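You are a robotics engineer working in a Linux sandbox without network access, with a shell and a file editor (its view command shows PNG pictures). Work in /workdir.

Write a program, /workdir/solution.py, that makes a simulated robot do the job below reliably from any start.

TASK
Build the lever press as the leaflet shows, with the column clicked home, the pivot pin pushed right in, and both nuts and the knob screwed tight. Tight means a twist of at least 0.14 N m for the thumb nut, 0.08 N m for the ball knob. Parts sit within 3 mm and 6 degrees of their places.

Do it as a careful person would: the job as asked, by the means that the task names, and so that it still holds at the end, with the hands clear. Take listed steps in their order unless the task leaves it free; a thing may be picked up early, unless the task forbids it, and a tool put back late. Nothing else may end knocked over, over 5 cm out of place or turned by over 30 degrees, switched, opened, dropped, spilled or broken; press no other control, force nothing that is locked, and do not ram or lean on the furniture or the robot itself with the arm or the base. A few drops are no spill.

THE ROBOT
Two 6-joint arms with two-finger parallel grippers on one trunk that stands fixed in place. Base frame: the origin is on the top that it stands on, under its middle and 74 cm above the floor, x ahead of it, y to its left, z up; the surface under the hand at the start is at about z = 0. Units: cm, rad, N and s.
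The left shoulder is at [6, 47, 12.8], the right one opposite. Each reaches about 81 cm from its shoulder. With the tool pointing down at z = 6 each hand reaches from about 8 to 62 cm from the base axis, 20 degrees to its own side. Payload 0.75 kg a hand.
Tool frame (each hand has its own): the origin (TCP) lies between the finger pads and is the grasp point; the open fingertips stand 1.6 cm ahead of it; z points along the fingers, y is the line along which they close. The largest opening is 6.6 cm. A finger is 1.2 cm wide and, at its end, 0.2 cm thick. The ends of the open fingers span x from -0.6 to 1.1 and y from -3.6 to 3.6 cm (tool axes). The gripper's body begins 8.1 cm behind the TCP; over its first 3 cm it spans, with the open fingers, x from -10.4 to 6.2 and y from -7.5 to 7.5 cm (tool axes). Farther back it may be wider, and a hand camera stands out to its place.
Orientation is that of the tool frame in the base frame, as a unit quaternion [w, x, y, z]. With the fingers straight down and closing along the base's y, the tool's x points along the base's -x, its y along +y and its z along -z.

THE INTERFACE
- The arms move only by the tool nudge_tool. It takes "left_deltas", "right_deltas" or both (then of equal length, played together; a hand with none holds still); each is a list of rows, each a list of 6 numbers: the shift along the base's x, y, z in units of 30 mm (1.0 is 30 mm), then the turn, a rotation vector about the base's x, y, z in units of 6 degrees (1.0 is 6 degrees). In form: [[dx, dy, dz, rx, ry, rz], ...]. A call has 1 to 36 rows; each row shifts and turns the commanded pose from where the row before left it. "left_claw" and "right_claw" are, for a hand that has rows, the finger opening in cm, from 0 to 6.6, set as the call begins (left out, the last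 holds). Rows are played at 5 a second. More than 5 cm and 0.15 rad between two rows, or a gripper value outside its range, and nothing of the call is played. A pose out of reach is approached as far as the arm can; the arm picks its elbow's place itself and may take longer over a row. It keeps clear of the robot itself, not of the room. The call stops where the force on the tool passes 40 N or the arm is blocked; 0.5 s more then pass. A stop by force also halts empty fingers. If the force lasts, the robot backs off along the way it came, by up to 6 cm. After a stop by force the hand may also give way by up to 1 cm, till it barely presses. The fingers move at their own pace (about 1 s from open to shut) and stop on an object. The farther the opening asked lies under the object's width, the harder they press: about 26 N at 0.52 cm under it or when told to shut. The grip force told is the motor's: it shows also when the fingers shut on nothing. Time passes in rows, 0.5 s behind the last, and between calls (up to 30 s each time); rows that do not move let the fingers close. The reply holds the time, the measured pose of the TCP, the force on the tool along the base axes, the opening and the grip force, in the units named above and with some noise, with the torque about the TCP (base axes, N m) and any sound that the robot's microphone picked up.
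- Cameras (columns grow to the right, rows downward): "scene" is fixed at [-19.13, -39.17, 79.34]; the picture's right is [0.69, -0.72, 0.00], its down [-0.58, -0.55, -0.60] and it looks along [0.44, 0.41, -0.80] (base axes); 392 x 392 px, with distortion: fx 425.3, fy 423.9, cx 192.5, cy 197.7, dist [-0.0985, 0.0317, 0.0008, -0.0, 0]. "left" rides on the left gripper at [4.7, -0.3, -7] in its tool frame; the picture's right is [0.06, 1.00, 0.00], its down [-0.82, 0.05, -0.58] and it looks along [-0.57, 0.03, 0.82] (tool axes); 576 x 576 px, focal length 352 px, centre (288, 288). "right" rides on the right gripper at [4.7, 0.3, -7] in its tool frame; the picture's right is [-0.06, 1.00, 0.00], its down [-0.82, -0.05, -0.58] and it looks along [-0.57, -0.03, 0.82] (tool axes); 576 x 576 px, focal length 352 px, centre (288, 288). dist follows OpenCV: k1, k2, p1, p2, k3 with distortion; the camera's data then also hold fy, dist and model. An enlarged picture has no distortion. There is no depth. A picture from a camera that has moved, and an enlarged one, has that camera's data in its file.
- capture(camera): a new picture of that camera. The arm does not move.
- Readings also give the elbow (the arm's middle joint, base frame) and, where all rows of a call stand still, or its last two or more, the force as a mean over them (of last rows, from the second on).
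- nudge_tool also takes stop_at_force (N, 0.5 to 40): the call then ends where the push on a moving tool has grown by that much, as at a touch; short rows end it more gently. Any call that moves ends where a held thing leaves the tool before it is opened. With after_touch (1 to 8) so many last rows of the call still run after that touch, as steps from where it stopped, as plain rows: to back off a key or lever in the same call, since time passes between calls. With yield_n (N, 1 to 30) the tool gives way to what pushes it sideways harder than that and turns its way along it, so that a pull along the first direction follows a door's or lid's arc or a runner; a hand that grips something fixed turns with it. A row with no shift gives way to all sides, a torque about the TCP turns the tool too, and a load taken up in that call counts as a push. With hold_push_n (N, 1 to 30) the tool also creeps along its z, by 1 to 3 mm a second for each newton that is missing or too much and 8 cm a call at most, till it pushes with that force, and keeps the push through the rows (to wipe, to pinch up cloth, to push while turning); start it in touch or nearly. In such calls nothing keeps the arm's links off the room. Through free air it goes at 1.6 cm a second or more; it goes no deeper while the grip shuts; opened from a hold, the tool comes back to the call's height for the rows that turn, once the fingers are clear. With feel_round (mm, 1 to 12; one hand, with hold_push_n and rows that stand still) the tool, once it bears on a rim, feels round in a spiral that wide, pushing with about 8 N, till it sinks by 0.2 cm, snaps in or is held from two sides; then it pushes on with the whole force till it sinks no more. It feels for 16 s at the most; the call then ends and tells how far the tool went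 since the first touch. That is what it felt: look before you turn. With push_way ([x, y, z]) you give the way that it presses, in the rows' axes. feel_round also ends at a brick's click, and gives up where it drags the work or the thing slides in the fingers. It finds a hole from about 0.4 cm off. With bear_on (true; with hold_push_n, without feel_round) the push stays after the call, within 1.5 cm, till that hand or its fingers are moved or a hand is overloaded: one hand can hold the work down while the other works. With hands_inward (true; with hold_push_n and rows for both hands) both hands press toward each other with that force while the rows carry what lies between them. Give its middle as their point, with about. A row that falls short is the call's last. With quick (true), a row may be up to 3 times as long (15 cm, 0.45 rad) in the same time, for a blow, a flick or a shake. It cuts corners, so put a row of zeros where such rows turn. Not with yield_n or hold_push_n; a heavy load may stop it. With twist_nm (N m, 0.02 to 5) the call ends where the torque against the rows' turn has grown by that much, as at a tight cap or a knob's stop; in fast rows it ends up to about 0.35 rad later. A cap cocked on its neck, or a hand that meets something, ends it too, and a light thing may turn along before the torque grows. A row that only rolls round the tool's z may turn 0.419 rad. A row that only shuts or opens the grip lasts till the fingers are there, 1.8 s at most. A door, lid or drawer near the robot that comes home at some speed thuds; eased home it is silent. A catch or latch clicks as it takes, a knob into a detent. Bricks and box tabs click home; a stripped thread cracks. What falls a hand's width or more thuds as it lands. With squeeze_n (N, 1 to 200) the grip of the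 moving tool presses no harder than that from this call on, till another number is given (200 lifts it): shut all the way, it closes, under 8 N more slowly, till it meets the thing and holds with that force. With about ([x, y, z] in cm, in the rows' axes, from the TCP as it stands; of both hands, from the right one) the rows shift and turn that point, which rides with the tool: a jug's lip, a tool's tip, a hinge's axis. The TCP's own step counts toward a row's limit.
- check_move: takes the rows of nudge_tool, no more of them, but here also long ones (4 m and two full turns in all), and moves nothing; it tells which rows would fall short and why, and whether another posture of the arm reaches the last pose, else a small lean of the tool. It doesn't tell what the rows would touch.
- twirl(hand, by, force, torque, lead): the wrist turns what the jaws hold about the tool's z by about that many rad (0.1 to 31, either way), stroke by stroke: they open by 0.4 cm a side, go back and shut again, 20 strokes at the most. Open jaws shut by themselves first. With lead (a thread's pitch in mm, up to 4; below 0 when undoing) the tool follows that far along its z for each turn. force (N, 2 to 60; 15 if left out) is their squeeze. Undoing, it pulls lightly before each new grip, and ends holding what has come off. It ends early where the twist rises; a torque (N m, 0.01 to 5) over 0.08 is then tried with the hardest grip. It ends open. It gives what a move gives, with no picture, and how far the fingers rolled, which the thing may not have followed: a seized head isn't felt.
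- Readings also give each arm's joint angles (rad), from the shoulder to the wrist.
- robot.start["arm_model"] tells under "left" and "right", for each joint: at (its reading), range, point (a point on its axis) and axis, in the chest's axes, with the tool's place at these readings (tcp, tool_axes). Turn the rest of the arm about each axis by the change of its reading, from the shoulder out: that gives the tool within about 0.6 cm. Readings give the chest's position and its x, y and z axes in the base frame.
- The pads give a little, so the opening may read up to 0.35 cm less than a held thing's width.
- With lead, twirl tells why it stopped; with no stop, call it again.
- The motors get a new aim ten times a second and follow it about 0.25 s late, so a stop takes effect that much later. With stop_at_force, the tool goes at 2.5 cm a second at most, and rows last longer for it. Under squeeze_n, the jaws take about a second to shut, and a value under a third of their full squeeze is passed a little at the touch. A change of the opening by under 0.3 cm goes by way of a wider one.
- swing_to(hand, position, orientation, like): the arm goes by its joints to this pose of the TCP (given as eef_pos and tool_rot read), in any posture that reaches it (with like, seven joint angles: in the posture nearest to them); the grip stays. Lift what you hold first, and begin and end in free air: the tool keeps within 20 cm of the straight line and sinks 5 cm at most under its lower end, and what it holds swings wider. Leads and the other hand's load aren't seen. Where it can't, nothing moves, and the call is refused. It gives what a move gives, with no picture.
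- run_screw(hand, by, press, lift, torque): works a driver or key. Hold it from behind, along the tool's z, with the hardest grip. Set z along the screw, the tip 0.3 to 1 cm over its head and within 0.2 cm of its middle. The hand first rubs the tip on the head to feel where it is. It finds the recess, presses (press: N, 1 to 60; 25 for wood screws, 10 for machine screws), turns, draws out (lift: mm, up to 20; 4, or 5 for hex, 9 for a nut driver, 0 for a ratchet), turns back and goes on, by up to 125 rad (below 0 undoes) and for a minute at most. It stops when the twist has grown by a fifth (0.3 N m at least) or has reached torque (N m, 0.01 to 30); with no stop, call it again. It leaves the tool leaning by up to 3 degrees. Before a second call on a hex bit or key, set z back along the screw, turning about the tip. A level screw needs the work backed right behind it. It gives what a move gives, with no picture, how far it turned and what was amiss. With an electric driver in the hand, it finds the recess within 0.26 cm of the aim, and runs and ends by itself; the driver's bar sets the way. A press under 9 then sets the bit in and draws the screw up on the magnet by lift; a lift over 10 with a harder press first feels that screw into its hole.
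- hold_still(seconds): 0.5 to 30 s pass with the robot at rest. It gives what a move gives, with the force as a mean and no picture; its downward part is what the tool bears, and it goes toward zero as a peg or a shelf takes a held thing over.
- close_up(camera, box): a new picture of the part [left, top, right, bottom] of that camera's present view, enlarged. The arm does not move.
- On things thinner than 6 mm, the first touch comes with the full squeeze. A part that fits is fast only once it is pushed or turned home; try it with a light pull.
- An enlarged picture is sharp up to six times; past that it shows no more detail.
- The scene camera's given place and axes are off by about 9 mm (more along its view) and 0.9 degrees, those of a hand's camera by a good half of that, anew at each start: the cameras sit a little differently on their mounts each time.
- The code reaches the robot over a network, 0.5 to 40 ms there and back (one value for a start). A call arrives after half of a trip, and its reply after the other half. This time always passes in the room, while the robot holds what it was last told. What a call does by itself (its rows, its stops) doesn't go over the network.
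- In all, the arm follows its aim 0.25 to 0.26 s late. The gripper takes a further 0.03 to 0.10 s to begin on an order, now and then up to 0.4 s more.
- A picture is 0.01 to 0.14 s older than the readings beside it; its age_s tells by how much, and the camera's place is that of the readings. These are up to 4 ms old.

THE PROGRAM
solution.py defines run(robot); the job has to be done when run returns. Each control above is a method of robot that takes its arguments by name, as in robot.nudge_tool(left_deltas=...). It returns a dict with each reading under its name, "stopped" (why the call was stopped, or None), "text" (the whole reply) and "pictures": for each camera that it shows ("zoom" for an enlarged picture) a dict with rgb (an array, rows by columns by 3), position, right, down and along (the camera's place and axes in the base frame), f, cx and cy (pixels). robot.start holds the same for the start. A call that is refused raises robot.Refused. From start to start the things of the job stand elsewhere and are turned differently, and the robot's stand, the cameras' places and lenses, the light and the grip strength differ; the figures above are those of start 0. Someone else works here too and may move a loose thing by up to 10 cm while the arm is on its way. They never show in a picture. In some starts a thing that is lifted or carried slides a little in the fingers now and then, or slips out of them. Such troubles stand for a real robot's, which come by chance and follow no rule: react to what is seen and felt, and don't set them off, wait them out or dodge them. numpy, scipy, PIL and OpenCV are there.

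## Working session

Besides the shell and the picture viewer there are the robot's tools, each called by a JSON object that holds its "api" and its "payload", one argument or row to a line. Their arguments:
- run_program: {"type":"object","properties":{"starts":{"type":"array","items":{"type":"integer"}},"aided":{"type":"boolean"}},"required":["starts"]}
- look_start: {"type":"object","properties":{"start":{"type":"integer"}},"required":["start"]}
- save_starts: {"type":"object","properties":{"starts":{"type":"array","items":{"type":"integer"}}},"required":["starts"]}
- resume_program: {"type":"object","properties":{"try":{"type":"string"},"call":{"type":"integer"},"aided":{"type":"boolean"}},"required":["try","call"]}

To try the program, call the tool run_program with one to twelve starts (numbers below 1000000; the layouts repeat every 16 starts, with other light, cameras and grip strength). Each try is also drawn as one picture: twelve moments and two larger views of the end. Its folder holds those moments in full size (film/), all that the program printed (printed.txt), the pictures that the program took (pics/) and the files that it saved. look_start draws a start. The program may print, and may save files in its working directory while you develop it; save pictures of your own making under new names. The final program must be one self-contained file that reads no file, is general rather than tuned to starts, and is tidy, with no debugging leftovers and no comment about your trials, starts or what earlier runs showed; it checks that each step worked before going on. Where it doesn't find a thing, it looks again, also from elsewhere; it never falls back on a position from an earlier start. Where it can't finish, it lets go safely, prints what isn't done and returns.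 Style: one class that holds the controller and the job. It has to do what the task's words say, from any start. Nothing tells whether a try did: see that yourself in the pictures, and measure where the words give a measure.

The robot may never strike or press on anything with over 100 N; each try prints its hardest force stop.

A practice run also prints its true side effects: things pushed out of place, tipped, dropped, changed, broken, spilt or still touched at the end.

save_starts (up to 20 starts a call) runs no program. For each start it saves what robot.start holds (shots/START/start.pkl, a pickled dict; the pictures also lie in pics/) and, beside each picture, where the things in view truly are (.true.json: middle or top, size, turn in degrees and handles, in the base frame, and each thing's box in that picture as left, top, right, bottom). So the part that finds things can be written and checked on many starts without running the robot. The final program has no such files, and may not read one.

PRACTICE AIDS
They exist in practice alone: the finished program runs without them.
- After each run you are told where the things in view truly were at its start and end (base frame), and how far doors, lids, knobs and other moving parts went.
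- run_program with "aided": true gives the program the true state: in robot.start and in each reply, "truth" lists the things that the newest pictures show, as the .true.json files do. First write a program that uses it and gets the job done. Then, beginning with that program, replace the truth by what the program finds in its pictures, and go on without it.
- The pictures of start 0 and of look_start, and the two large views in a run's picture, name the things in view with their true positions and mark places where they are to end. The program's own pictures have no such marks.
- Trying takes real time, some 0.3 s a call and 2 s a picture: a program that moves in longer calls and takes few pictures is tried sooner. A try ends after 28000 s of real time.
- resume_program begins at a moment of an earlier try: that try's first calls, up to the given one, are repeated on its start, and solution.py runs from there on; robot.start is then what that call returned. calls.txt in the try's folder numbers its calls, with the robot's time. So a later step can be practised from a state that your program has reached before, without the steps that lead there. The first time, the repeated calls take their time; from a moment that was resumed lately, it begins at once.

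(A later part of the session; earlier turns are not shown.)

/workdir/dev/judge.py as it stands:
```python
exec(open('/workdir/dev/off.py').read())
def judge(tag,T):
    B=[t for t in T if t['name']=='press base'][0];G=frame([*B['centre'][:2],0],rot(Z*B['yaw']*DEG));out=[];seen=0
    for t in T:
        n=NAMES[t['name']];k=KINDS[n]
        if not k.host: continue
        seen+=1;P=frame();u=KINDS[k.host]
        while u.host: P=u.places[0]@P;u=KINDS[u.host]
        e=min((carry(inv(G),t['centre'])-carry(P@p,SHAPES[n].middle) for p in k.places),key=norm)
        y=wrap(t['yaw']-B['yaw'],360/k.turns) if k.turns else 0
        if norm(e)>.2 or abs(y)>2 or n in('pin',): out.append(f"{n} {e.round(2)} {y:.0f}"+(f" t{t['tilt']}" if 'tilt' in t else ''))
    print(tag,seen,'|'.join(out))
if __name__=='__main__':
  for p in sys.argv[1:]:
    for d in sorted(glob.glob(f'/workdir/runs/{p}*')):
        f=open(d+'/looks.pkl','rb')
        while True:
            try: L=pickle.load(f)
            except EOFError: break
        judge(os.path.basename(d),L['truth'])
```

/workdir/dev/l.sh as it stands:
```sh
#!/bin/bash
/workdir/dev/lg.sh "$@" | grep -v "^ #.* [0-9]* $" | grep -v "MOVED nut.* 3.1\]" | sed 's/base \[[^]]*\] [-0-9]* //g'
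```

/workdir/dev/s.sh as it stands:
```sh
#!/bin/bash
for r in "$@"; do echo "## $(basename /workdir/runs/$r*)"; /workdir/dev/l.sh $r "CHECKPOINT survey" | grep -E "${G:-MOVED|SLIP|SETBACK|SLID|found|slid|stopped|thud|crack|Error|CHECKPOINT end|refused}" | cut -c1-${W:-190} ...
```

{"api": "run_program", "payload": {
  "starts": [50,52,55,58,59,60,61,62,63,64,65,67],
  "aided": true
}}

```text
start 50: the program ran to its end; ended at 1272 s after 1056 calls; force stops 0; side effects: none; picture: runs/063_start50/film.png
truly, at the start (base frame, cm): press base middle [38.7, -14.4, 1.9], turned 178.0 degrees; die plate middle [17.9, -9.4, 0.5], turned 158.0 degrees; brass nest middle [25.3, 5.5, 1.2], turned 171.0 degrees; press head middle [42.1, 32.4, 4.4], turned -171.0 degrees; guide bush middle [28.5, -48.1, 1.9], turned 152.0 degrees; return spring middle [15.8, -26.4, 1.1], turned 130.0 degrees; steel ram middle [41.1, -31.1, 5.2], turned -74.0 degrees; finger guard middle [42.6, -36.1, 3.4], turned -74.0 degrees; red lever middle [31.9, -30.7, 1.6], turned -93.0 degrees; pivot pin middle [26.6, -37.9, 0.9], turned -123.0 degrees; thumb nut middle [20.4, 11.3, 0.7], turned -71.0 degrees; thumb nut middle [26.4, 27.2, 0.7], turned -71.0 degrees; square column middle [46.4, 9.4, 5.6], turned -123.0 degrees; ball knob middle [18.3, -37.4, 1.4], turned 103.0 degrees; leaflet middle [60.7, -14.8, 13.3], turned -89.0 degrees; wooden holder middle [41.9, -33.6, 1.5], turned -74.0 degrees
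truly, at the end (base frame, cm): press base middle [38.7, -14.4, 1.9], turned 178.0 degrees; die plate middle [38.2, -14.4, 1.9], turned 178.0 degrees; brass nest middle [38.2, -14.5, 2.6], turned 178.0 degrees; press head middle [41.4, -14.5, 14.8], turned 178.0 degrees; guide bush middle [38.2, -14.4, 12.1], turned 150.0 degrees; return spring middle [38.1, -14.4, 14.6], turned 61.0 degrees; steel ram middle [38.2, -14.4, 11.9], turned -79.0 degrees; finger guard middle [32.3, -14.2, 4.4], turned -2.0 degrees; red lever middle [37.5, -14.5, 18.3], turned 178.0 degrees; pivot pin middle [41.9, -13.8, 18.0], turned 178.0 degrees; thumb nut middle [38.3, -11.2, 3.1], turned -125.0 degrees; thumb nut middle [38.1, -17.6, 3.1], turned -150.0 degrees; square column middle [44.7, -14.6, 7.0], turned -92.0 degrees; ball knob middle [31.9, -14.3, 19.9], turned -49.0 degrees; wooden holder middle [41.8, -33.6, 1.5], turned -73.0 degrees
The press is built.

start 52: the program ran to its end; ended at 1453 s after 1453 calls; force stops 0; side effects: none; picture: runs/063_start52/film.png
truly, at the start (base frame, cm): press base middle [19.5, 4.4, 1.9], turned 36.0 degrees; die plate middle [16.3, 24.3, 0.5], turned -17.0 degrees; brass nest middle [36.0, 19.3, 1.2], turned 29.0 degrees; press head middle [27.0, 41.7, 4.4], turned 169.0 degrees; guide bush middle [9.9, -8.6, 1.9], turned -75.0 degrees; return spring middle [17.4, -26.0, 1.1], turned 90.0 degrees; steel ram middle [34.0, -19.3, 5.2], turned -121.0 degrees; finger guard middle [31.4, -23.7, 3.4], turned -121.0 degrees; red lever middle [21.4, -19.5, 1.6], turned -95.0 degrees; pivot pin middle [14.0, -20.4, 0.9], turned -125.0 degrees; thumb nut middle [-6.3, 27.6, 0.7], turned 43.0 degrees; thumb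 nut middle [17.6, 40.2, 0.7], turned 0.0 degrees; square column middle [22.9, 27.6, 5.6], turned -62.0 degrees; ball knob middle [17.7, -32.4, 1.4], turned 90.0 degrees; wooden holder middle [32.7, -21.5, 1.5], turned -121.0 degrees; leaflet middle [50.1, 12.5, 13.3], turned -88.0 degrees
truly, at the end (base frame, cm): press base middle [19.9, 1.3, 1.9], turned 47.0 degrees; die plate middle [20.2, 1.7, 1.9], turned 47.0 degrees; brass nest middle [20.2, 1.7, 2.6], turned 47.0 degrees; press head middle [18.0, -0.6, 14.8], turned 47.0 degrees; guide bush middle [20.2, 1.7, 12.2], turned -72.0 degrees; return spring middle [20.2, 1.8, 14.6], turned -42.0 degrees; steel ram middle [20.2, 1.7, 11.9], turned -117.0 degrees; finger guard middle [24.2, 6.0, 4.4], turned -133.0 degrees; red lever middle [20.6, 2.3, 18.3], turned 48.0 degrees; pivot pin middle [18.2, -1.5, 18.0], turned 47.0 degrees; thumb nut middle [22.5, -0.5, 3.1], turned 62.0 degrees; thumb nut middle [17.9, 3.9, 3.1], turned 30.0 degrees; square column middle [15.8, -3.1, 7.0], turned 47.0 degrees; ball knob middle [24.4, 6.5, 19.9], turned -86.0 degrees; wooden holder middle [32.6, -21.6, 1.5], turned -120.0 degrees; leaflet middle [50.1, 12.5, 13.3], turned -88.0 degrees
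Setback: the lever has slid in the fingers.
Setback: the pin slipped out of the fingers.
The press is built.

start 55: the program ran to its end; ended at 1378 s after 1073 calls; force stops 0; side effects: none; picture: runs/063_start55/film.png
truly, at the start (base frame, cm): press base middle [24.2, -1.9, 1.9], turned 52.0 degrees; die plate middle [39.5, 14.0, 0.5], turned -87.0 degrees; brass nest middle [40.4, 41.8, 1.2], turned 10.0 degrees; press head middle [15.2, 19.1, 4.4], turned -93.0 degrees; guide bush middle [51.7, -27.4, 1.9], turned 160.0 degrees; return spring middle [37.4, -4.2, 1.1], turned 124.0 degrees; steel ram middle [42.6, -15.5, 5.2], turned -74.0 degrees; finger guard middle [44.1, -20.5, 3.4], turned -74.0 degrees; red lever middle [31.9, -22.7, 1.6], turned -88.0 degrees; thumb nut middle [24.5, 26.5, 0.7], turned 48.0 degrees; thumb nut middle [13.2, 31.8, 0.7], turned -160.0 degrees; square column middle [43.3, 27.5, 5.6], turned -95.0 degrees; ball knob middle [41.7, -44.3, 1.4], turned 52.0 degrees; wooden holder middle [43.3, -18.0, 1.5], turned -74.0 degrees; leaflet middle [60.2, 1.5, 13.3], turned -88.0 degrees
truly, at the end (base frame, cm): press base middle [15.0, -4.3, 1.9], turned 42.0 degrees; die plate middle [15.4, -3.9, 1.9], turned 42.0 degrees; brass nest middle [15.4, -3.9, 2.6], turned -139.0 degrees; press head middle [13.0, -6.1, 14.8], turned 42.0 degrees; guide bush middle [15.4, -4.0, 12.1], turned 113.0 degrees; return spring middle [15.4, -3.9, 14.6], turned -32.0 degrees; finger guard middle [19.8, 0.0, 4.4], turned -138.0 degrees; red lever middle [15.9, -3.6, 18.3], turned 41.0 degrees; pivot pin middle [13.2, -7.0, 18.0], turned 43.0 degrees; thumb nut middle [17.5, -6.3, 3.1], turned -15.0 degrees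; thumb nut middle [13.2, -1.6, 3.1], turned 6.0 degrees; square column middle [10.5, -8.3, 7.0], turned 42.0 degrees; ball knob middle [20.2, 0.2, 19.9], turned -99.0 degrees; wooden holder middle [43.3, -18.0, 1.5], turned -74.0 degrees
Setback: the lever slipped out of the fingers.
Setback: the lever has turned in the fingers.
Setback: the lever slipped out of the fingers.
The press is built.

start 58: the program ran to its end; ended at 1546 s after 1245 calls; force stops 0; side effects: none; picture: runs/063_start58/film.png
truly, at the start (base frame, cm): press base middle [16.0, 10.4, 1.9], turned -112.0 degrees; die plate middle [37.4, 9.6, 0.5], turned 56.0 degrees; brass nest middle [33.2, 35.3, 1.2], turned -86.0 degrees; press head middle [34.1, 24.1, 4.4], turned -87.0 degrees; guide bush middle [28.5, 1.5, 1.9], turned 5.0 degrees; return spring middle [30.7, -6.7, 1.1], turned -20.0 degrees; steel ram middle [40.1, -26.2, 5.2], turned -113.0 degrees; finger guard middle [38.1, -31.0, 3.4], turned -113.0 degrees; red lever middle [27.2, -16.6, 1.6], turned -112.0 degrees; pivot pin middle [16.4, -17.7, 0.9], turned -76.0 degrees; thumb nut middle [20.5, 33.4, 0.7], turned 73.0 degrees; thumb nut middle [20.2, 42.5, 0.7], turned 119.0 degrees; square column middle [43.0, 25.1, 5.6], turned -101.0 degrees; ball knob middle [25.1, -34.3, 1.4], turned -90.0 degrees; leaflet middle [56.9, 5.3, 13.3], turned -93.0 degrees; wooden holder middle [39.1, -28.6, 1.5], turned -113.0 degrees
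truly, at the end (base frame, cm): press base middle [15.9, 10.5, 1.9], turned -113.0 degrees; die plate middle [15.7, 10.1, 1.9], turned -113.0 degrees; brass nest middle [15.7, 10.1, 2.6], turned -113.0 degrees; press head middle [17.0, 13.0, 14.8], turned -113.0 degrees; guide bush middle [15.7, 10.0, 12.2], turned 135.0 degrees; return spring middle [15.7, 10.0, 14.6], turned 93.0 degrees; steel ram middle [15.7, 10.1, 11.9], turned 52.0 degrees; finger guard middle [13.4, 4.7, 4.4], turned 68.0 degrees; red lever middle [15.5, 9.4, 18.3], turned -114.0 degrees; pivot pin middle [16.5, 13.7, 18.0], turned -113.0 degrees; thumb nut middle [12.8, 11.3, 3.1], turned 7.0 degrees; square column middle [18.2, 16.1, 7.0], turned -113.0 degrees; ball knob middle [13.3, 4.2, 19.9], turned -99.0 degrees; wooden holder middle [39.0, -28.7, 1.5], turned -112.0 degrees; blue carton middle [22.0, -75.0, 1.7], turned 7.0 degrees
Setback: the guard is not home.
Setback: the guard has turned in the fingers.
Setback: the guard has slid in the fingers.
Setback: the guard is not where it was.
Setback: the lever slipped out of the fingers.
The press is built.

start 59: the program ran to its end; ended at 1425 s after 1215 calls; force stops 0; side effects: none; picture: runs/063_start59/film.png
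truly, at the start (base frame, cm): press base middle [22.9, -13.6, 1.9], turned 76.0 degrees; die plate middle [16.2, 17.5, 0.5], turned 138.0 degrees; brass nest middle [25.4, 32.4, 1.2], turned 22.0 degrees; press head middle [38.8, 15.9, 4.4], turned 129.0 degrees; guide bush middle [28.4, 3.9, 1.9], turned 91.0 degrees; return spring middle [37.0, -3.0, 1.1], turned 129.0 degrees; steel ram middle [41.6, -24.8, 5.2], turned -101.0 degrees; finger guard middle [40.6, -29.9, 3.4], turned -101.0 degrees; red lever middle [33.2, -21.0, 1.6], turned -90.0 degrees; pivot pin middle [17.3, -28.2, 0.9], turned -85.0 degrees; thumb nut middle [18.6, 31.3, 0.7], turned 117.0 degrees; thumb nut middle [34.1, 44.3, 0.7], turned -52.0 degrees; square column middle [40.4, 24.2, 5.6], turned -75.0 degrees; ball knob middle [19.3, -40.4, 1.4], turned -141.0 degrees; wooden holder middle [41.1, -27.3, 1.5], turned -101.0 degrees; leaflet middle [57.2, 9.3, 13.3], turned -91.0 degrees
truly, at the end (base frame, cm): press base middle [22.8, -13.6, 1.9], turned 76.0 degrees; die plate middle [23.0, -13.1, 1.9], turned 76.0 degrees; brass nest middle [23.0, -13.1, 2.6], turned -104.0 degrees; press head middle [22.1, -16.2, 14.8], turned 76.0 degrees; guide bush middle [22.9, -13.1, 12.2], turned -63.0 degrees; return spring middle [22.9, -13.0, 14.6], turned -18.0 degrees; steel ram middle [22.9, -13.1, 11.9], turned 135.0 degrees; finger guard middle [24.4, -7.4, 4.4], turned -104.0 degrees; red lever middle [23.1, -12.5, 18.3], turned 74.0 degrees; pivot pin middle [22.7, -16.8, 18.0], turned 77.0 degrees; thumb nut middle [19.9, -12.4, 3.1], turned -118.0 degrees; square column middle [21.4, -19.4, 7.0], turned -104.0 degrees; ball knob middle [24.6, -7.0, 19.9], turned 24.0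 degrees; wooden holder middle [40.9, -27.4, 1.5], turned -101.0 degrees
Setback: the nut is not where it was.
The press is built.

start 60: the program ran to its end; ended at 1400 s after 1117 calls; force stops 1, the hardest at 40 N; side effects: none; picture: runs/063_start60/film.png
truly, at the start (base frame, cm): press base middle [30.7, 0.9, 1.9], turned -57.0 degrees; die plate middle [22.9, 26.3, 0.5], turned -35.0 degrees; brass nest middle [36.1, 21.3, 1.2], turned -84.0 degrees; press head middle [45.3, 13.5, 4.4], turned -92.0 degrees; guide bush middle [17.1, 0.4, 1.9], turned -144.0 degrees; return spring middle [41.0, -16.4, 1.1], turned 84.0 degrees; steel ram middle [39.1, -25.9, 5.2], turned -61.0 degrees; finger guard middle [41.6, -30.4, 3.4], turned -61.0 degrees; red lever middle [30.6, -28.2, 1.6], turned -89.0 degrees; pivot pin middle [16.0, -30.2, 0.9], turned -65.0 degrees; thumb nut middle [30.9, 38.9, 0.7], turned -179.0 degrees; thumb nut middle [27.2, 46.6, 0.7], turned -146.0 degrees; square column middle [38.4, 28.6, 5.6], turned -102.0 degrees; wooden holder middle [40.3, -28.1, 1.5], turned -61.0 degrees; leaflet middle [61.8, 2.1, 13.3], turned -90.0 degrees
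truly, at the end (base frame, cm): press base middle [25.7, 0.8, 1.9], turned -83.0 degrees; die plate middle [25.8, 0.3, 1.9], turned 97.0 degrees; brass nest middle [25.8, 0.3, 2.6], turned 97.0 degrees; press head middle [25.4, 3.5, 14.8], turned -83.0 degrees; guide bush middle [25.7, 0.3, 12.1], turned -25.0 degrees; return spring middle [25.7, 0.3, 14.6], turned -138.0 degrees; steel ram middle [25.7, 0.3, 11.9], turned -24.0 degrees; finger guard middle [26.5, -5.5, 4.4], turned -83.0 degrees; red lever middle [25.8, -0.3, 18.3], turned -84.0 degrees; pivot pin middle [24.6, 3.9, 18.0], turned -82.0 degrees; thumb nut middle [28.9, 0.7, 3.1], turned 97.0 degrees; thumb nut middle [22.6, 0.0, 3.1], turned 61.0 degrees; square column middle [25.0, 6.8, 7.0], turned -173.0 degrees; ball knob middle [26.3, -5.9, 19.9], turned 167.0 degrees; wooden holder middle [40.2, -28.2, 1.5], turned -61.0 degrees
Setback: the nest has slid in the fingers.
Setback: the nest is not where it was.
The press is built.

start 61: the program ran to its end; ended at 1383 s after 1178 calls; force stops 0; side effects: none; picture: runs/063_start61/film.png
truly, at the start (base frame, cm): press base middle [25.4, 3.1, 1.9], turned 92.0 degrees; die plate middle [42.0, 10.6, 0.5], turned -156.0 degrees; brass nest middle [33.3, 33.2, 1.2], turned 108.0 degrees; press head middle [51.7, 37.5, 4.4], turned 79.0 degrees; guide bush middle [28.5, -47.0, 1.9], turned -72.0 degrees; return spring middle [14.6, -25.9, 1.1], turned 69.0 degrees; steel ram middle [36.6, -8.4, 5.2], turned -76.0 degrees; finger guard middle [37.9, -13.4, 3.4], turned -76.0 degrees; red lever middle [26.2, -15.3, 1.6], turned 130.0 degrees; pivot pin middle [35.3, -32.8, 0.9], turned -107.0 degrees; thumb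 nut middle [34.0, 19.2, 0.7], turned -39.0 degrees; thumb nut middle [19.2, 38.6, 0.7], turned -96.0 degrees; square column middle [54.8, 23.5, 5.6], turned -99.0 degrees; ball knob middle [28.1, -37.1, 1.4], turned -53.0 degrees; wooden holder middle [37.3, -10.9, 1.5], turned -76.0 degrees; leaflet middle [59.0, -1.6, 13.3], turned -94.0 degrees
truly, at the end (base frame, cm): press base middle [15.9, 0.5, 1.9], turned 64.0 degrees; die plate middle [16.1, 1.0, 1.9], turned -116.0 degrees; brass nest middle [16.1, 1.0, 2.6], turned 64.0 degrees; press head middle [14.7, -1.9, 14.8], turned 64.0 degrees; guide bush middle [16.1, 0.9, 12.1], turned 160.0 degrees; return spring middle [16.1, 1.0, 14.6], turned -106.0 degrees; steel ram middle [16.1, 1.0, 11.9], turned -55.0 degrees; finger guard middle [18.6, 6.2, 4.4], turned -116.0 degrees; red lever middle [16.4, 1.6, 18.3], turned 64.0 degrees; pivot pin middle [15.2, -2.6, 18.0], turned 64.0 degrees; thumb nut middle [19.0, -0.4, 3.1], turned -89.0 degrees; thumb nut middle [13.2, 2.3, 3.1], turned -179.0 degrees; square column middle [13.3, -4.9, 7.0], turned -26.0 degrees; ball knob middle [18.8, 6.6, 19.9], turned -79.0 degrees; wooden holder middle [37.2, -11.1, 1.5], turned -75.0 degrees
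truly, parts that move: brown box left lid wing turns from 90 (shut) to 0 (open) degrees: 0 at the start, 0 to 0 on the way, 0 at the end
Setback: the bush slipped out of the fingers.
Setback: the bush slipped out of the fingers.
The press is built.

start 62: the program ran to its end; ended at 1423 s after 1304 calls; force stops 0; side effects: none; picture: runs/063_start62/film.png
truly, at the start (base frame, cm): press base middle [15.7, -0.8, 1.9], turned -110.0 degrees; die plate middle [5.0, 23.1, 0.5], turned 88.0 degrees; brass nest middle [33.1, 5.7, 1.2], turned -58.0 degrees; press head middle [18.5, 41.1, 4.4], turned 39.0 degrees; guide bush middle [7.6, -21.2, 1.9], turned -52.0 degrees; return spring middle [17.5, -22.7, 1.1], turned -38.0 degrees; steel ram middle [32.9, -28.8, 5.2], turned -60.0 degrees; finger guard middle [35.5, -33.3, 3.4], turned -60.0 degrees; red lever middle [37.2, -8.4, 1.6], turned 154.0 degrees; pivot pin middle [12.1, -35.3, 0.9], turned -119.0 degrees; thumb nut middle [16.9, 19.5, 0.7], turned 35.0 degrees; thumb nut middle [21.9, 33.3, 0.7], turned 153.0 degrees; square column middle [37.1, 16.7, 5.6], turned -57.0 degrees; wooden holder middle [34.2, -31.0, 1.5], turned -60.0 degrees; leaflet middle [56.4, -2.8, 13.3], turned -90.0 degrees
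truly, at the end (base frame, cm): press base middle [15.7, -0.8, 1.9], turned -110.0 degrees; die plate middle [15.6, -1.3, 1.9], turned 70.0 degrees; brass nest middle [15.6, -1.3, 2.6], turned -110.0 degrees; press head middle [16.6, 1.7, 14.8], turned -110.0 degrees; guide bush middle [15.5, -1.3, 12.1], turned -57.0 degrees; steel ram middle [15.5, -1.3, 11.9], turned -20.0 degrees; finger guard middle [13.5, -6.8, 4.4], turned 70.0 degrees; red lever middle [15.2, -1.9, 18.3], turned -112.0 degrees; pivot pin middle [16.1, 2.4, 18.0], turned -110.0 degrees; thumb nut middle [18.5, -2.4, 3.1], turned -169.0 degrees; thumb nut middle [12.5, -0.2, 3.1], turned -52.0 degrees; square column middle [17.7, 4.8, 7.0], turned -110.0 degrees; ball knob middle [13.1, -7.2, 19.9], turned -123.0 degrees; wooden holder middle [34.0, -31.1, 1.5], turned -60.0 degrees
Setback: the nut is not where it was.
Setback: the column slipped out of the fingers.
The press is built.

start 63: the program ran to its end; ended at 1368 s after 1057 calls; force stops 1, the hardest at 40 N; side effects: none; picture: runs/063_start63/film.png
truly, at the start (base frame, cm): press base middle [37.1, -3.3, 1.9], turned -96.0 degrees; die plate middle [41.7, 12.1, 0.5], turned -117.0 degrees; brass nest middle [20.9, 3.7, 1.2], turned 16.0 degrees; press head middle [35.7, 29.3, 4.4], turned -70.0 degrees; guide bush middle [27.0, 10.6, 1.9], turned 31.0 degrees; return spring middle [44.3, -28.9, 1.1], turned 56.0 degrees; steel ram middle [34.9, -21.0, 5.2], turned -80.0 degrees; finger guard middle [35.8, -26.1, 3.4], turned -80.0 degrees; red lever middle [22.9, -15.0, 1.6], turned -124.0 degrees; pivot pin middle [13.9, -26.6, 0.9], turned -123.0 degrees; thumb nut middle [12.8, 23.5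, 0.7], turned 140.0 degrees; thumb nut middle [38.4, 44.2, 0.7], turned 174.0 degrees; square column middle [38.7, 20.2, 5.6], turned -50.0 degrees; ball knob middle [22.8, -44.6, 1.4], turned -59.0 degrees; wooden holder middle [35.4, -23.5, 1.5], turned -80.0 degrees; leaflet middle [60.4, 2.9, 13.3], turned -86.0 degrees
truly, at the end (base frame, cm): press base middle [34.4, -6.2, 1.9], turned -78.0 degrees; die plate middle [34.5, -6.7, 1.9], turned 102.0 degrees; brass nest middle [34.5, -6.7, 2.6], turned -78.0 degrees; press head middle [33.9, -3.6, 14.8], turned -78.0 degrees; guide bush middle [34.5, -6.7, 12.2], turned 89.0 degrees; return spring middle [34.5, -6.7, 14.6], turned 143.0 degrees; steel ram middle [34.5, -6.7, 11.9], turned -48.0 degrees; finger guard middle [35.8, -12.4, 4.4], turned -78.0 degrees; red lever middle [34.7, -7.3, 18.3], turned -79.0 degrees; pivot pin middle [33.1, -3.2, 18.0], turned -78.0 degrees; thumb nut middle [31.4, -7.3, 3.1], turned -166.0 degrees; thumb nut middle [37.6, -6.0, 3.1], turned 47.0 degrees; square column middle [33.2, -0.3, 7.0], turned -78.0 degrees; ball knob middle [35.9, -12.8, 19.9], turned 43.0 degrees; wooden holder middle [35.3, -23.6, 1.5], turned -80.0 degrees
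Setback: the nut slipped out of the fingers.
The press is built.

start 64: the program ran to its end; ended at 1342 s after 1338 calls; force stops 0; side effects: none; picture: runs/063_start64/film.png
truly, at the start (base frame, cm): press base middle [24.8, 2.8, 1.9], turned 65.0 degrees; die plate middle [17.4, 36.9, 0.5], turned 162.0 degrees; brass nest middle [10.0, 11.2, 1.2], turned -175.0 degrees; press head middle [42.6, 33.4, 4.4], turned -74.0 degrees; guide bush middle [33.4, -14.0, 1.9], turned 13.0 degrees; return spring middle [17.1, -10.8, 1.1], turned 49.0 degrees; steel ram middle [24.3, -18.5, 5.2], turned -85.0 degrees; finger guard middle [24.7, -23.7, 3.4], turned -85.0 degrees; red lever middle [9.9, -14.9, 1.6], turned -61.0 degrees; pivot pin middle [25.1, -31.0, 0.9], turned -62.0 degrees; thumb nut middle [15.6, 26.9, 0.7], turned -116.0 degrees; thumb nut middle [9.1, 31.7, 0.7], turned 118.0 degrees; square column middle [26.3, 26.1, 5.6], turned -47.0 degrees; ball knob middle [10.9, -30.5, 1.4], turned 51.0 degrees; wooden holder middle [24.5, -21.1, 1.5], turned -85.0 degrees; leaflet middle [49.6, 3.2, 13.3], turned -94.0 degrees
truly, at the end (base frame, cm): press base middle [23.3, -3.1, 1.9], turned 105.0 degrees; die plate middle [23.2, -2.7, 1.9], turned -74.0 degrees; brass nest middle [23.2, -2.7, 2.6], turned -75.0 degrees; press head middle [24.0, -5.7, 14.8], turned 106.0 degrees; guide bush middle [23.2, -2.6, 12.2], turned 0.0 degrees; return spring middle [23.1, -2.6, 14.6], turned 136.0 degrees; steel ram middle [23.2, -2.7, 11.9], turned -58.0 degrees; finger guard middle [21.6, 3.1, 4.4], turned -75.0 degrees; red lever middle [23.0, -2.0, 18.3], turned 104.0 degrees; pivot pin middle [24.8, -6.0, 18.0],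 turned 106.0 degrees; thumb nut middle [20.1, -3.5, 3.1], turned 147.0 degrees; thumb nut middle [26.3, -1.8, 3.1], turned 102.0 degrees; square column middle [24.9, -8.9, 7.0], turned -74.0 degrees; ball knob middle [21.7, 3.5, 19.9], turned 67.0 degrees; wooden holder middle [24.4, -21.2, 1.5], turned -85.0 degrees
The press is built.

start 65: the program ran to its end; ended at 1661 s after 1367 calls; force stops 1, the hardest at 40 N; side effects: none; picture: runs/063_start65/film.png
truly, at the start (base frame, cm): press base middle [33.9, -7.1, 1.9], turned 176.0 degrees; die plate middle [2.5, 29.0, 0.5], turned 61.0 degrees; brass nest middle [28.3, 6.7, 1.2], turned -10.0 degrees; press head middle [33.1, 12.4, 4.4], turned -179.0 degrees; guide bush middle [37.3, -43.3, 1.9], turned -3.0 degrees; return spring middle [4.5, -9.6, 1.1], turned 3.0 degrees; steel ram middle [38.4, -21.0, 5.2], turned -78.0 degrees; finger guard middle [39.5, -26.1, 3.4], turned -78.0 degrees; red lever middle [24.5, -23.6, 1.6], turned 55.0 degrees; pivot pin middle [9.9, -27.2, 0.9], turned -121.0 degrees; thumb nut middle [12.4, 21.3, 0.7], turned 103.0 degrees; thumb nut middle [33.2, 38.7, 0.7], turned -145.0 degrees; square column middle [34.3, 18.6, 5.6], turned -95.0 degrees; ball knob middle [7.9, -34.4, 1.4], turned 15.0 degrees; leaflet middle [55.7, -3.4, 13.3], turned -89.0 degrees; wooden holder middle [39.0, -23.5, 1.5], turned -78.0 degrees
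truly, at the end (base frame, cm): press base middle [31.6, -9.7, 1.9], turned 171.0 degrees; die plate middle [31.1, -9.6, 1.9], turned -9.0 degrees; brass nest middle [31.1, -9.6, 2.6], turned -9.0 degrees; press head middle [34.2, -10.2, 14.8], turned 171.0 degrees; guide bush middle [31.1, -9.6, 12.2], turned -19.0 degrees; return spring middle [31.1, -9.7, 14.6], turned -93.0 degrees; steel ram middle [31.1, -9.6, 11.9], turned -113.0 degrees; finger guard middle [25.3, -8.6, 4.4], turned -9.0 degrees; red lever middle [30.4, -9.5, 18.3], turned 170.0 degrees; pivot pin middle [34.8, -9.5, 18.0], turned 171.0 degrees; thumb nut middle [30.6, -12.8, 3.1], turned 38.0 degrees; thumb nut middle [31.6, -6.4, 3.1], turned 127.0 degrees; square column middle [37.5, -10.6, 7.0], turned -99.0 degrees; ball knob middle [24.8, -8.6, 19.9], turned -162.0 degrees; wooden holder middle [38.8, -23.5, 1.5], turned -78.0 degrees
Setback: the nest slipped out of the fingers.
Setback: the ram slipped out of the fingers.
Setback: the fingers missed the pin.
The press is built.

start 67: the program ran to its end; ended at 1236 s after 1133 calls; force stops 0; side effects: none; picture: runs/063_start67/film.png
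truly, at the start (base frame, cm): press base middle [26.6, 3.0, 1.9], turned 35.0 degrees; die plate middle [52.4, 38.6, 0.5], turned -81.0 degrees; brass nest middle [18.0, 17.9, 1.2], turned 136.0 degrees; press head middle [28.3, 42.1, 4.4], turned -55.0 degrees; guide bush middle [21.6, -37.0, 1.9], turned 160.0 degrees; return spring middle [23.3, -10.5, 1.1], turned 138.0 degrees; steel ram middle [37.9, -18.7, 5.2], turned -76.0 degrees; finger guard middle [39.2, -23.8, 3.4], turned -76.0 degrees; red lever middle [29.5, -17.4, 1.6], turned -96.0 degrees; pivot pin middle [34.7, -33.7, 0.9], turned -102.0 degrees; thumb nut middle [13.0, 17.5, 0.7], turned -90.0 degrees; thumb nut middle [7.1, 31.1, 0.7], turned 5.0 degrees; square column middle [47.4, 25.2, 5.6], turned -121.0 degrees; ball knob middle [13.4, -33.8, 1.4], turned 43.0 degrees; wooden holder middle [38.5, -21.2, 1.5], turned -76.0 degrees; leaflet middle [58.2, -4.1, 13.3], turned -93.0 degrees
truly, at the end (base frame, cm): press base middle [18.0, -2.8, 1.9], turned 51.0 degrees; die plate middle [18.3, -2.4, 1.9], turned -129.0 degrees; brass nest middle [18.3, -2.5, 2.6], turned -128.0 degrees; press head middle [16.3, -4.9, 14.8], turned 51.0 degrees; guide bush middle [18.3, -2.4, 12.2], turned 1.0 degrees; return spring middle [18.3, -2.4, 14.6], turned 49.0 degrees; steel ram middle [18.3, -2.4, 11.9], turned 110.0 degrees; finger guard middle [21.9, 2.2, 4.4], turned -129.0 degrees; red lever middle [18.6, -1.8, 18.3], turned 52.0 degrees; pivot pin middle [16.5, -5.7, 18.0], turned 51.0 degrees; thumb nut middle [15.8, -0.4, 3.1], turned -171.0 degrees; thumb nut middle [20.8, -4.4, 3.1], turned -57.0 degrees; square column middle [14.2, -7.5, 7.0], turned 51.0 degrees; ball knob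 middle [22.1, 2.6, 19.9], turned -161.0 degrees; wooden holder middle [38.4, -21.4, 1.5], turned -76.0 degrees
The press is built.
```

```bash
cd /workdir && python3 dev/judge.py 063 && G="SETBACK|SLIP|MOVED|thud|crack|stopped|found truly" N=14 W=170 dev/s.sh 063_start52 063_start55 063_start58 063_start60 063_start65
```

```text
063_start50 13 lever [ 0.2   0.14 -0.1 ] 0 t2|pin [ 0.12  0.04 -0.  ] 0 t91|knob [ 0.15  0.14 -0.25] 0 t2
063_start52 13 lever [ 0.21  0.17 -0.1 ] 1 t2|pin [0.09 0.08 0.  ] 0 t91|knob [ 0.22  0.26 -0.25] 0 t2
063_start55 13 knob [ 0.23 -0.14 -0.25] 0 t2|pin [ 0.16 -0.05  0.  ] 1 t91
063_start58 13 lever [ 0.17  0.06 -0.1 ] -1 t2|pin [ 0.12  0.05 -0.  ] 0 t91|knob [ 0.17  0.07 -0.25] 0 t2
063_start59 13 pin [0.17 0.07 0.  ] 1 t91|knob [ 0.19 -0.15 -0.25] 0 t2
063_start60 13 pin [0.09 0.04 0.  ] 1 t91|knob [ 0.07 -0.22 -0.25] 0 t2
063_start61 13 lever [ 0.21  0.03 -0.1 ] 0 t2|pin [0.21 0.02 0.  ] 0 t91|knob [ 0.1   0.07 -0.25] 0 t2
063_start62 13 lever [ 0.2  -0.09 -0.1 ] -2 t2|pin [0.16 0.03 0.  ] 0 t91|knob [ 0.25 -0.25 -0.25] 0 t2
063_start63 13 pin [0.1 0.1 0. ] 0 t91|knob [ 0.12  0.1  -0.25] 0 t2
063_start64 13 pin [ 0.11  0.05 -0.  ] 1 t91|knob [ 0.14 -0.16 -0.25] 0 t2
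063_start65 13 lever [ 0.22 -0.01 -0.1 ] -1 t2|pin [0.17 0.05 0.  ] 0 t91|knob [ 0.24 -0.02 -0.25] 0 t2
063_start67 13 lever [ 0.15  0.16 -0.1 ] 1 t2|pin [0.1  0.09 0.  ] 0 t91|knob [ 0.13  0.21 -0.25] 0 t2
## 063_start52
 SLIP nest #472 [0.59 -0.37 0.29] tool [12. 6. 6.] at [10.6, 5.7, 4.1] tilt 3 w 3.59
 SLIP column #572 [0.31 0.63 0.16] tool [18. -1. 17.] at [17.5, -1.1, 11.0] tilt 0 w 1.57
 SLIP head #668 [0.79 -0.23 0.12] tool [21. 0. 23.] at [20.8, 0.1, 19.0] tilt 2 w 2.78
 SLIP lever #1046 [0.17 0.41 1.54] tool [21. -2. 23.] at [21.1, -1.8, 21.4] tilt 5 w 1.16
 SETBACK the lever has slid in the fingers
 #1164 r t=1112 7 [12.59 -19.1 5.95] F [-1.4 -0.3 -0.2] w 0.0 17 stopped in row 7 (right hand): the held thing left the tool
 SETBACK the pin slipped out of the fingers
 found truly [13.1, -20.4, 0.9] yaw -128.0 tilt 90 believed tilt 0
## 063_start55
 SLIP guard #424 [0.11 0.46 0.73] tool [17. -2. 11.] at [17.3, -1.9, 7.5] tilt 1 w 0.37
 SLIP bush #567 [-0.62 0.59 0.04] tool [28. -5. 20.] at [27.7, -4.9, 17.5] tilt 17 w 2.54
 SLIP ram #641 [-0.32 -0.67 0.09] tool [14. -2. 28.] at [13.6, -1.7, 22.8] tilt 1 w 2.08
 SLIP lever #685 [-3.04 -0.22 9.15] tool [28. -16. 11.] at [29.9, -17.6, 1.6] tilt 0 w 0.02
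 #685 r t=911 35 [28.22 -16.16 11.26] F [5.8 7.2 4.1] w 0.02 25 stopped in row 14 (right hand): the held thing left the tool
 SETBACK the lever slipped out of the fingers
 found truly [29.9, -17.6, 1.6] yaw -66.0 tilt 0 believed tilt 0
 SETBACK the lever has turned in the fingers
 #775 r t=1031 7 [34.93 -1.57 6.11] F [1.9 1.1 0.9] w 0.02 22 stopped in row 7 (right hand): the held thing left the tool
 SETBACK the lever slipped out of the fingers
 found truly [34.7, -0.3, 1.6] yaw 88.0 tilt 0 believed tilt 0
 SLIP pin #929 [-0.7 0.07 0.1] tool [20. -14. 19.] at [18.3, -13.2, 17.9] tilt 88 w 1.83
 SLIP knob #992 [-0.71 -0.14 0.05] tool [30. -10. 20.] at [30.0, -9.5, 19.2] tilt 2 w 2.77
## 063_start58
 SLIP plate #65 [0.52 -1.13 0.04] tool [18. 10. 10.] at [16.9, 9.7, 8.7] tilt 1 w 3.95
 SLIP nut #321 [0.67 0.51 0.] tool [23. 0. 5.] at [22.3, -0.3, 3.7] tilt 1 w 2.12
 SLIP guard #476 [-1.28 1.54 0.18] tool [25. -4. 20.] at [24.0, -3.8, 17.3] tilt 3 w 0.38
 SETBACK the guard is not home
 SETBACK the guard has turned in the fingers
 MOVED guard #547..548 [22.5 -3.5 3.7] 29.0 -> [22.4 -3.1 3.] 29.0 tilt 0 tools [23. -2. 6.] [22. -38. 27.]
 SETBACK the guard has slid in the fingers
 MOVED guard #588..589 [22.4 -3.6 3.9] 29.0 -> [21.5 -2. 3.] 29.0 tilt 0 tools [23. -3. 7.] [22. -38. 27.]
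 SETBACK the guard is not where it was
 found truly [21.5, -2.0, 3.0] yaw 29.0 tilt 0 believed tilt 0
 SLIP bush #777 [0.47 1.11 0.06] tool [16. 11. 19.] at [15.7, 10.0, 16.6] tilt 0 w 2.48
 SLIP spring #826 [0.45 1.17 -0.09] tool [15. 8. 19.] at [13.9, 7.5, 17.3] tilt 2 w 1.9
 SLIP ram #864 [-0.8 0.29 0.17] tool [23. 0. 13.] at [22.3, -0.1, 7.7] tilt 1 w 2.06
 SLIP ram #890 [0.68 0.84 -0.12] tool [19. 8. 28.] at [18.2, 7.9, 23.0] tilt 0 w 2.06
## 063_start60
 SLIP plate #123 [0.47 -1.18 0.08] tool [26. 1. 7.] at [25.5, 0.4, 5.9] tilt 0 w 3.96
 SETBACK the nest has slid in the fingers
 MOVED nest #435..436 [11.1 5.6 1.2] -31.0 -> [11.7 8.5 1.2] -31.0 tilt 0 tools [15. 6. 10.] [22. -38. 27.]
 MOVED nest #437..438 [11.8 9.1 1.2] -31.0 -> [13.1 14.9 1.2] -31.0 tilt 0 tools [15. 6. 8.] [22. -38. 27.]
 SETBACK the nest is not where it was
 found truly [13.1, 14.9, 1.2] yaw -31.0 tilt 0 believed tilt 0
 SLIP nest #487 [0.37 -0.95 0.11] tool [29. 1. 8.] at [28.8, 0.5, 6.7] tilt 0 w 2.16
 SLIP bush #663 [0.7 0.13 -0.08] tool [26. 1. 19.] at [26.2, 0.4, 16.3] tilt 0 w 2.45
 SLIP spring #706 [0.64 0.31 -0.04] tool [26. -2. 18.] at [26.0, -2.6, 17.0] tilt 3 w 1.81
 #798 r t=1070 4 [25.03 2.07 19.73] F [10.2 26.8 14.3] w 1.16 33 stopped in row 4 (right hand): the force on the tool passed its limit at 40 N (the readings are from afte
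## 063_start65
 SLIP nest #469 [-3.72 0.68 6.17] tool [28. -7. 9.] at [28.5, -2.4, 1.8] tilt 27 w 0.0
 #469 r t=634 16 [28.31 -6.71 8.77] F [0.1 2.6 1.3] w 0.0 16 stopped in row 16 (right hand): the held thing left the tool
 SETBACK the nest slipped out of the fingers
 found truly [28.5, -2.4, 1.8] yaw 2.0 tilt 27 believed tilt 27
 found truly [14.1, 0.1, 1.2] yaw -1.0 tilt 0 believed tilt 0
 #837 r t=1145 7 [38.32 -20.69 14.53] F [-5.8 -3.7 -4.3] w 0.03 16 stopped in row 7 (right hand): the held thing left the tool
 SETBACK the ram slipped out of the fingers
 found truly [38.4, -21.0, 5.2] yaw -77.0 tilt 0 believed tilt 0
 #1028 r t=1326 4 [8.65 -26.68 1.67] F [0.5 -5.5 11.2] w 2.73 0 stopped in row 1 (right hand): the force on the tool passed its limit at 40 N (the readings are from after
 SETBACK the fingers missed the pin
 found truly [9.9, -27.3, 0.9] yaw -120.0 tilt 90 believed tilt 0
 MOVED pin #1172..1173 [34.8 -9.2 17.9] 170.0 -> [34.7 -9.9 18.1] 171.0 tilt 88 tools [22. 38. 27.] [35. -5. 19.]
```

```bash
cd /workdir && python3 build.py && wc -l solution.py && cp solution.py tmp/final_064.py && python3 -c "import solution" && grep -n "truth\|open(" solution.py | head
```

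```text
UNUSED run
UNUSED __init__
1935 solution.py
```

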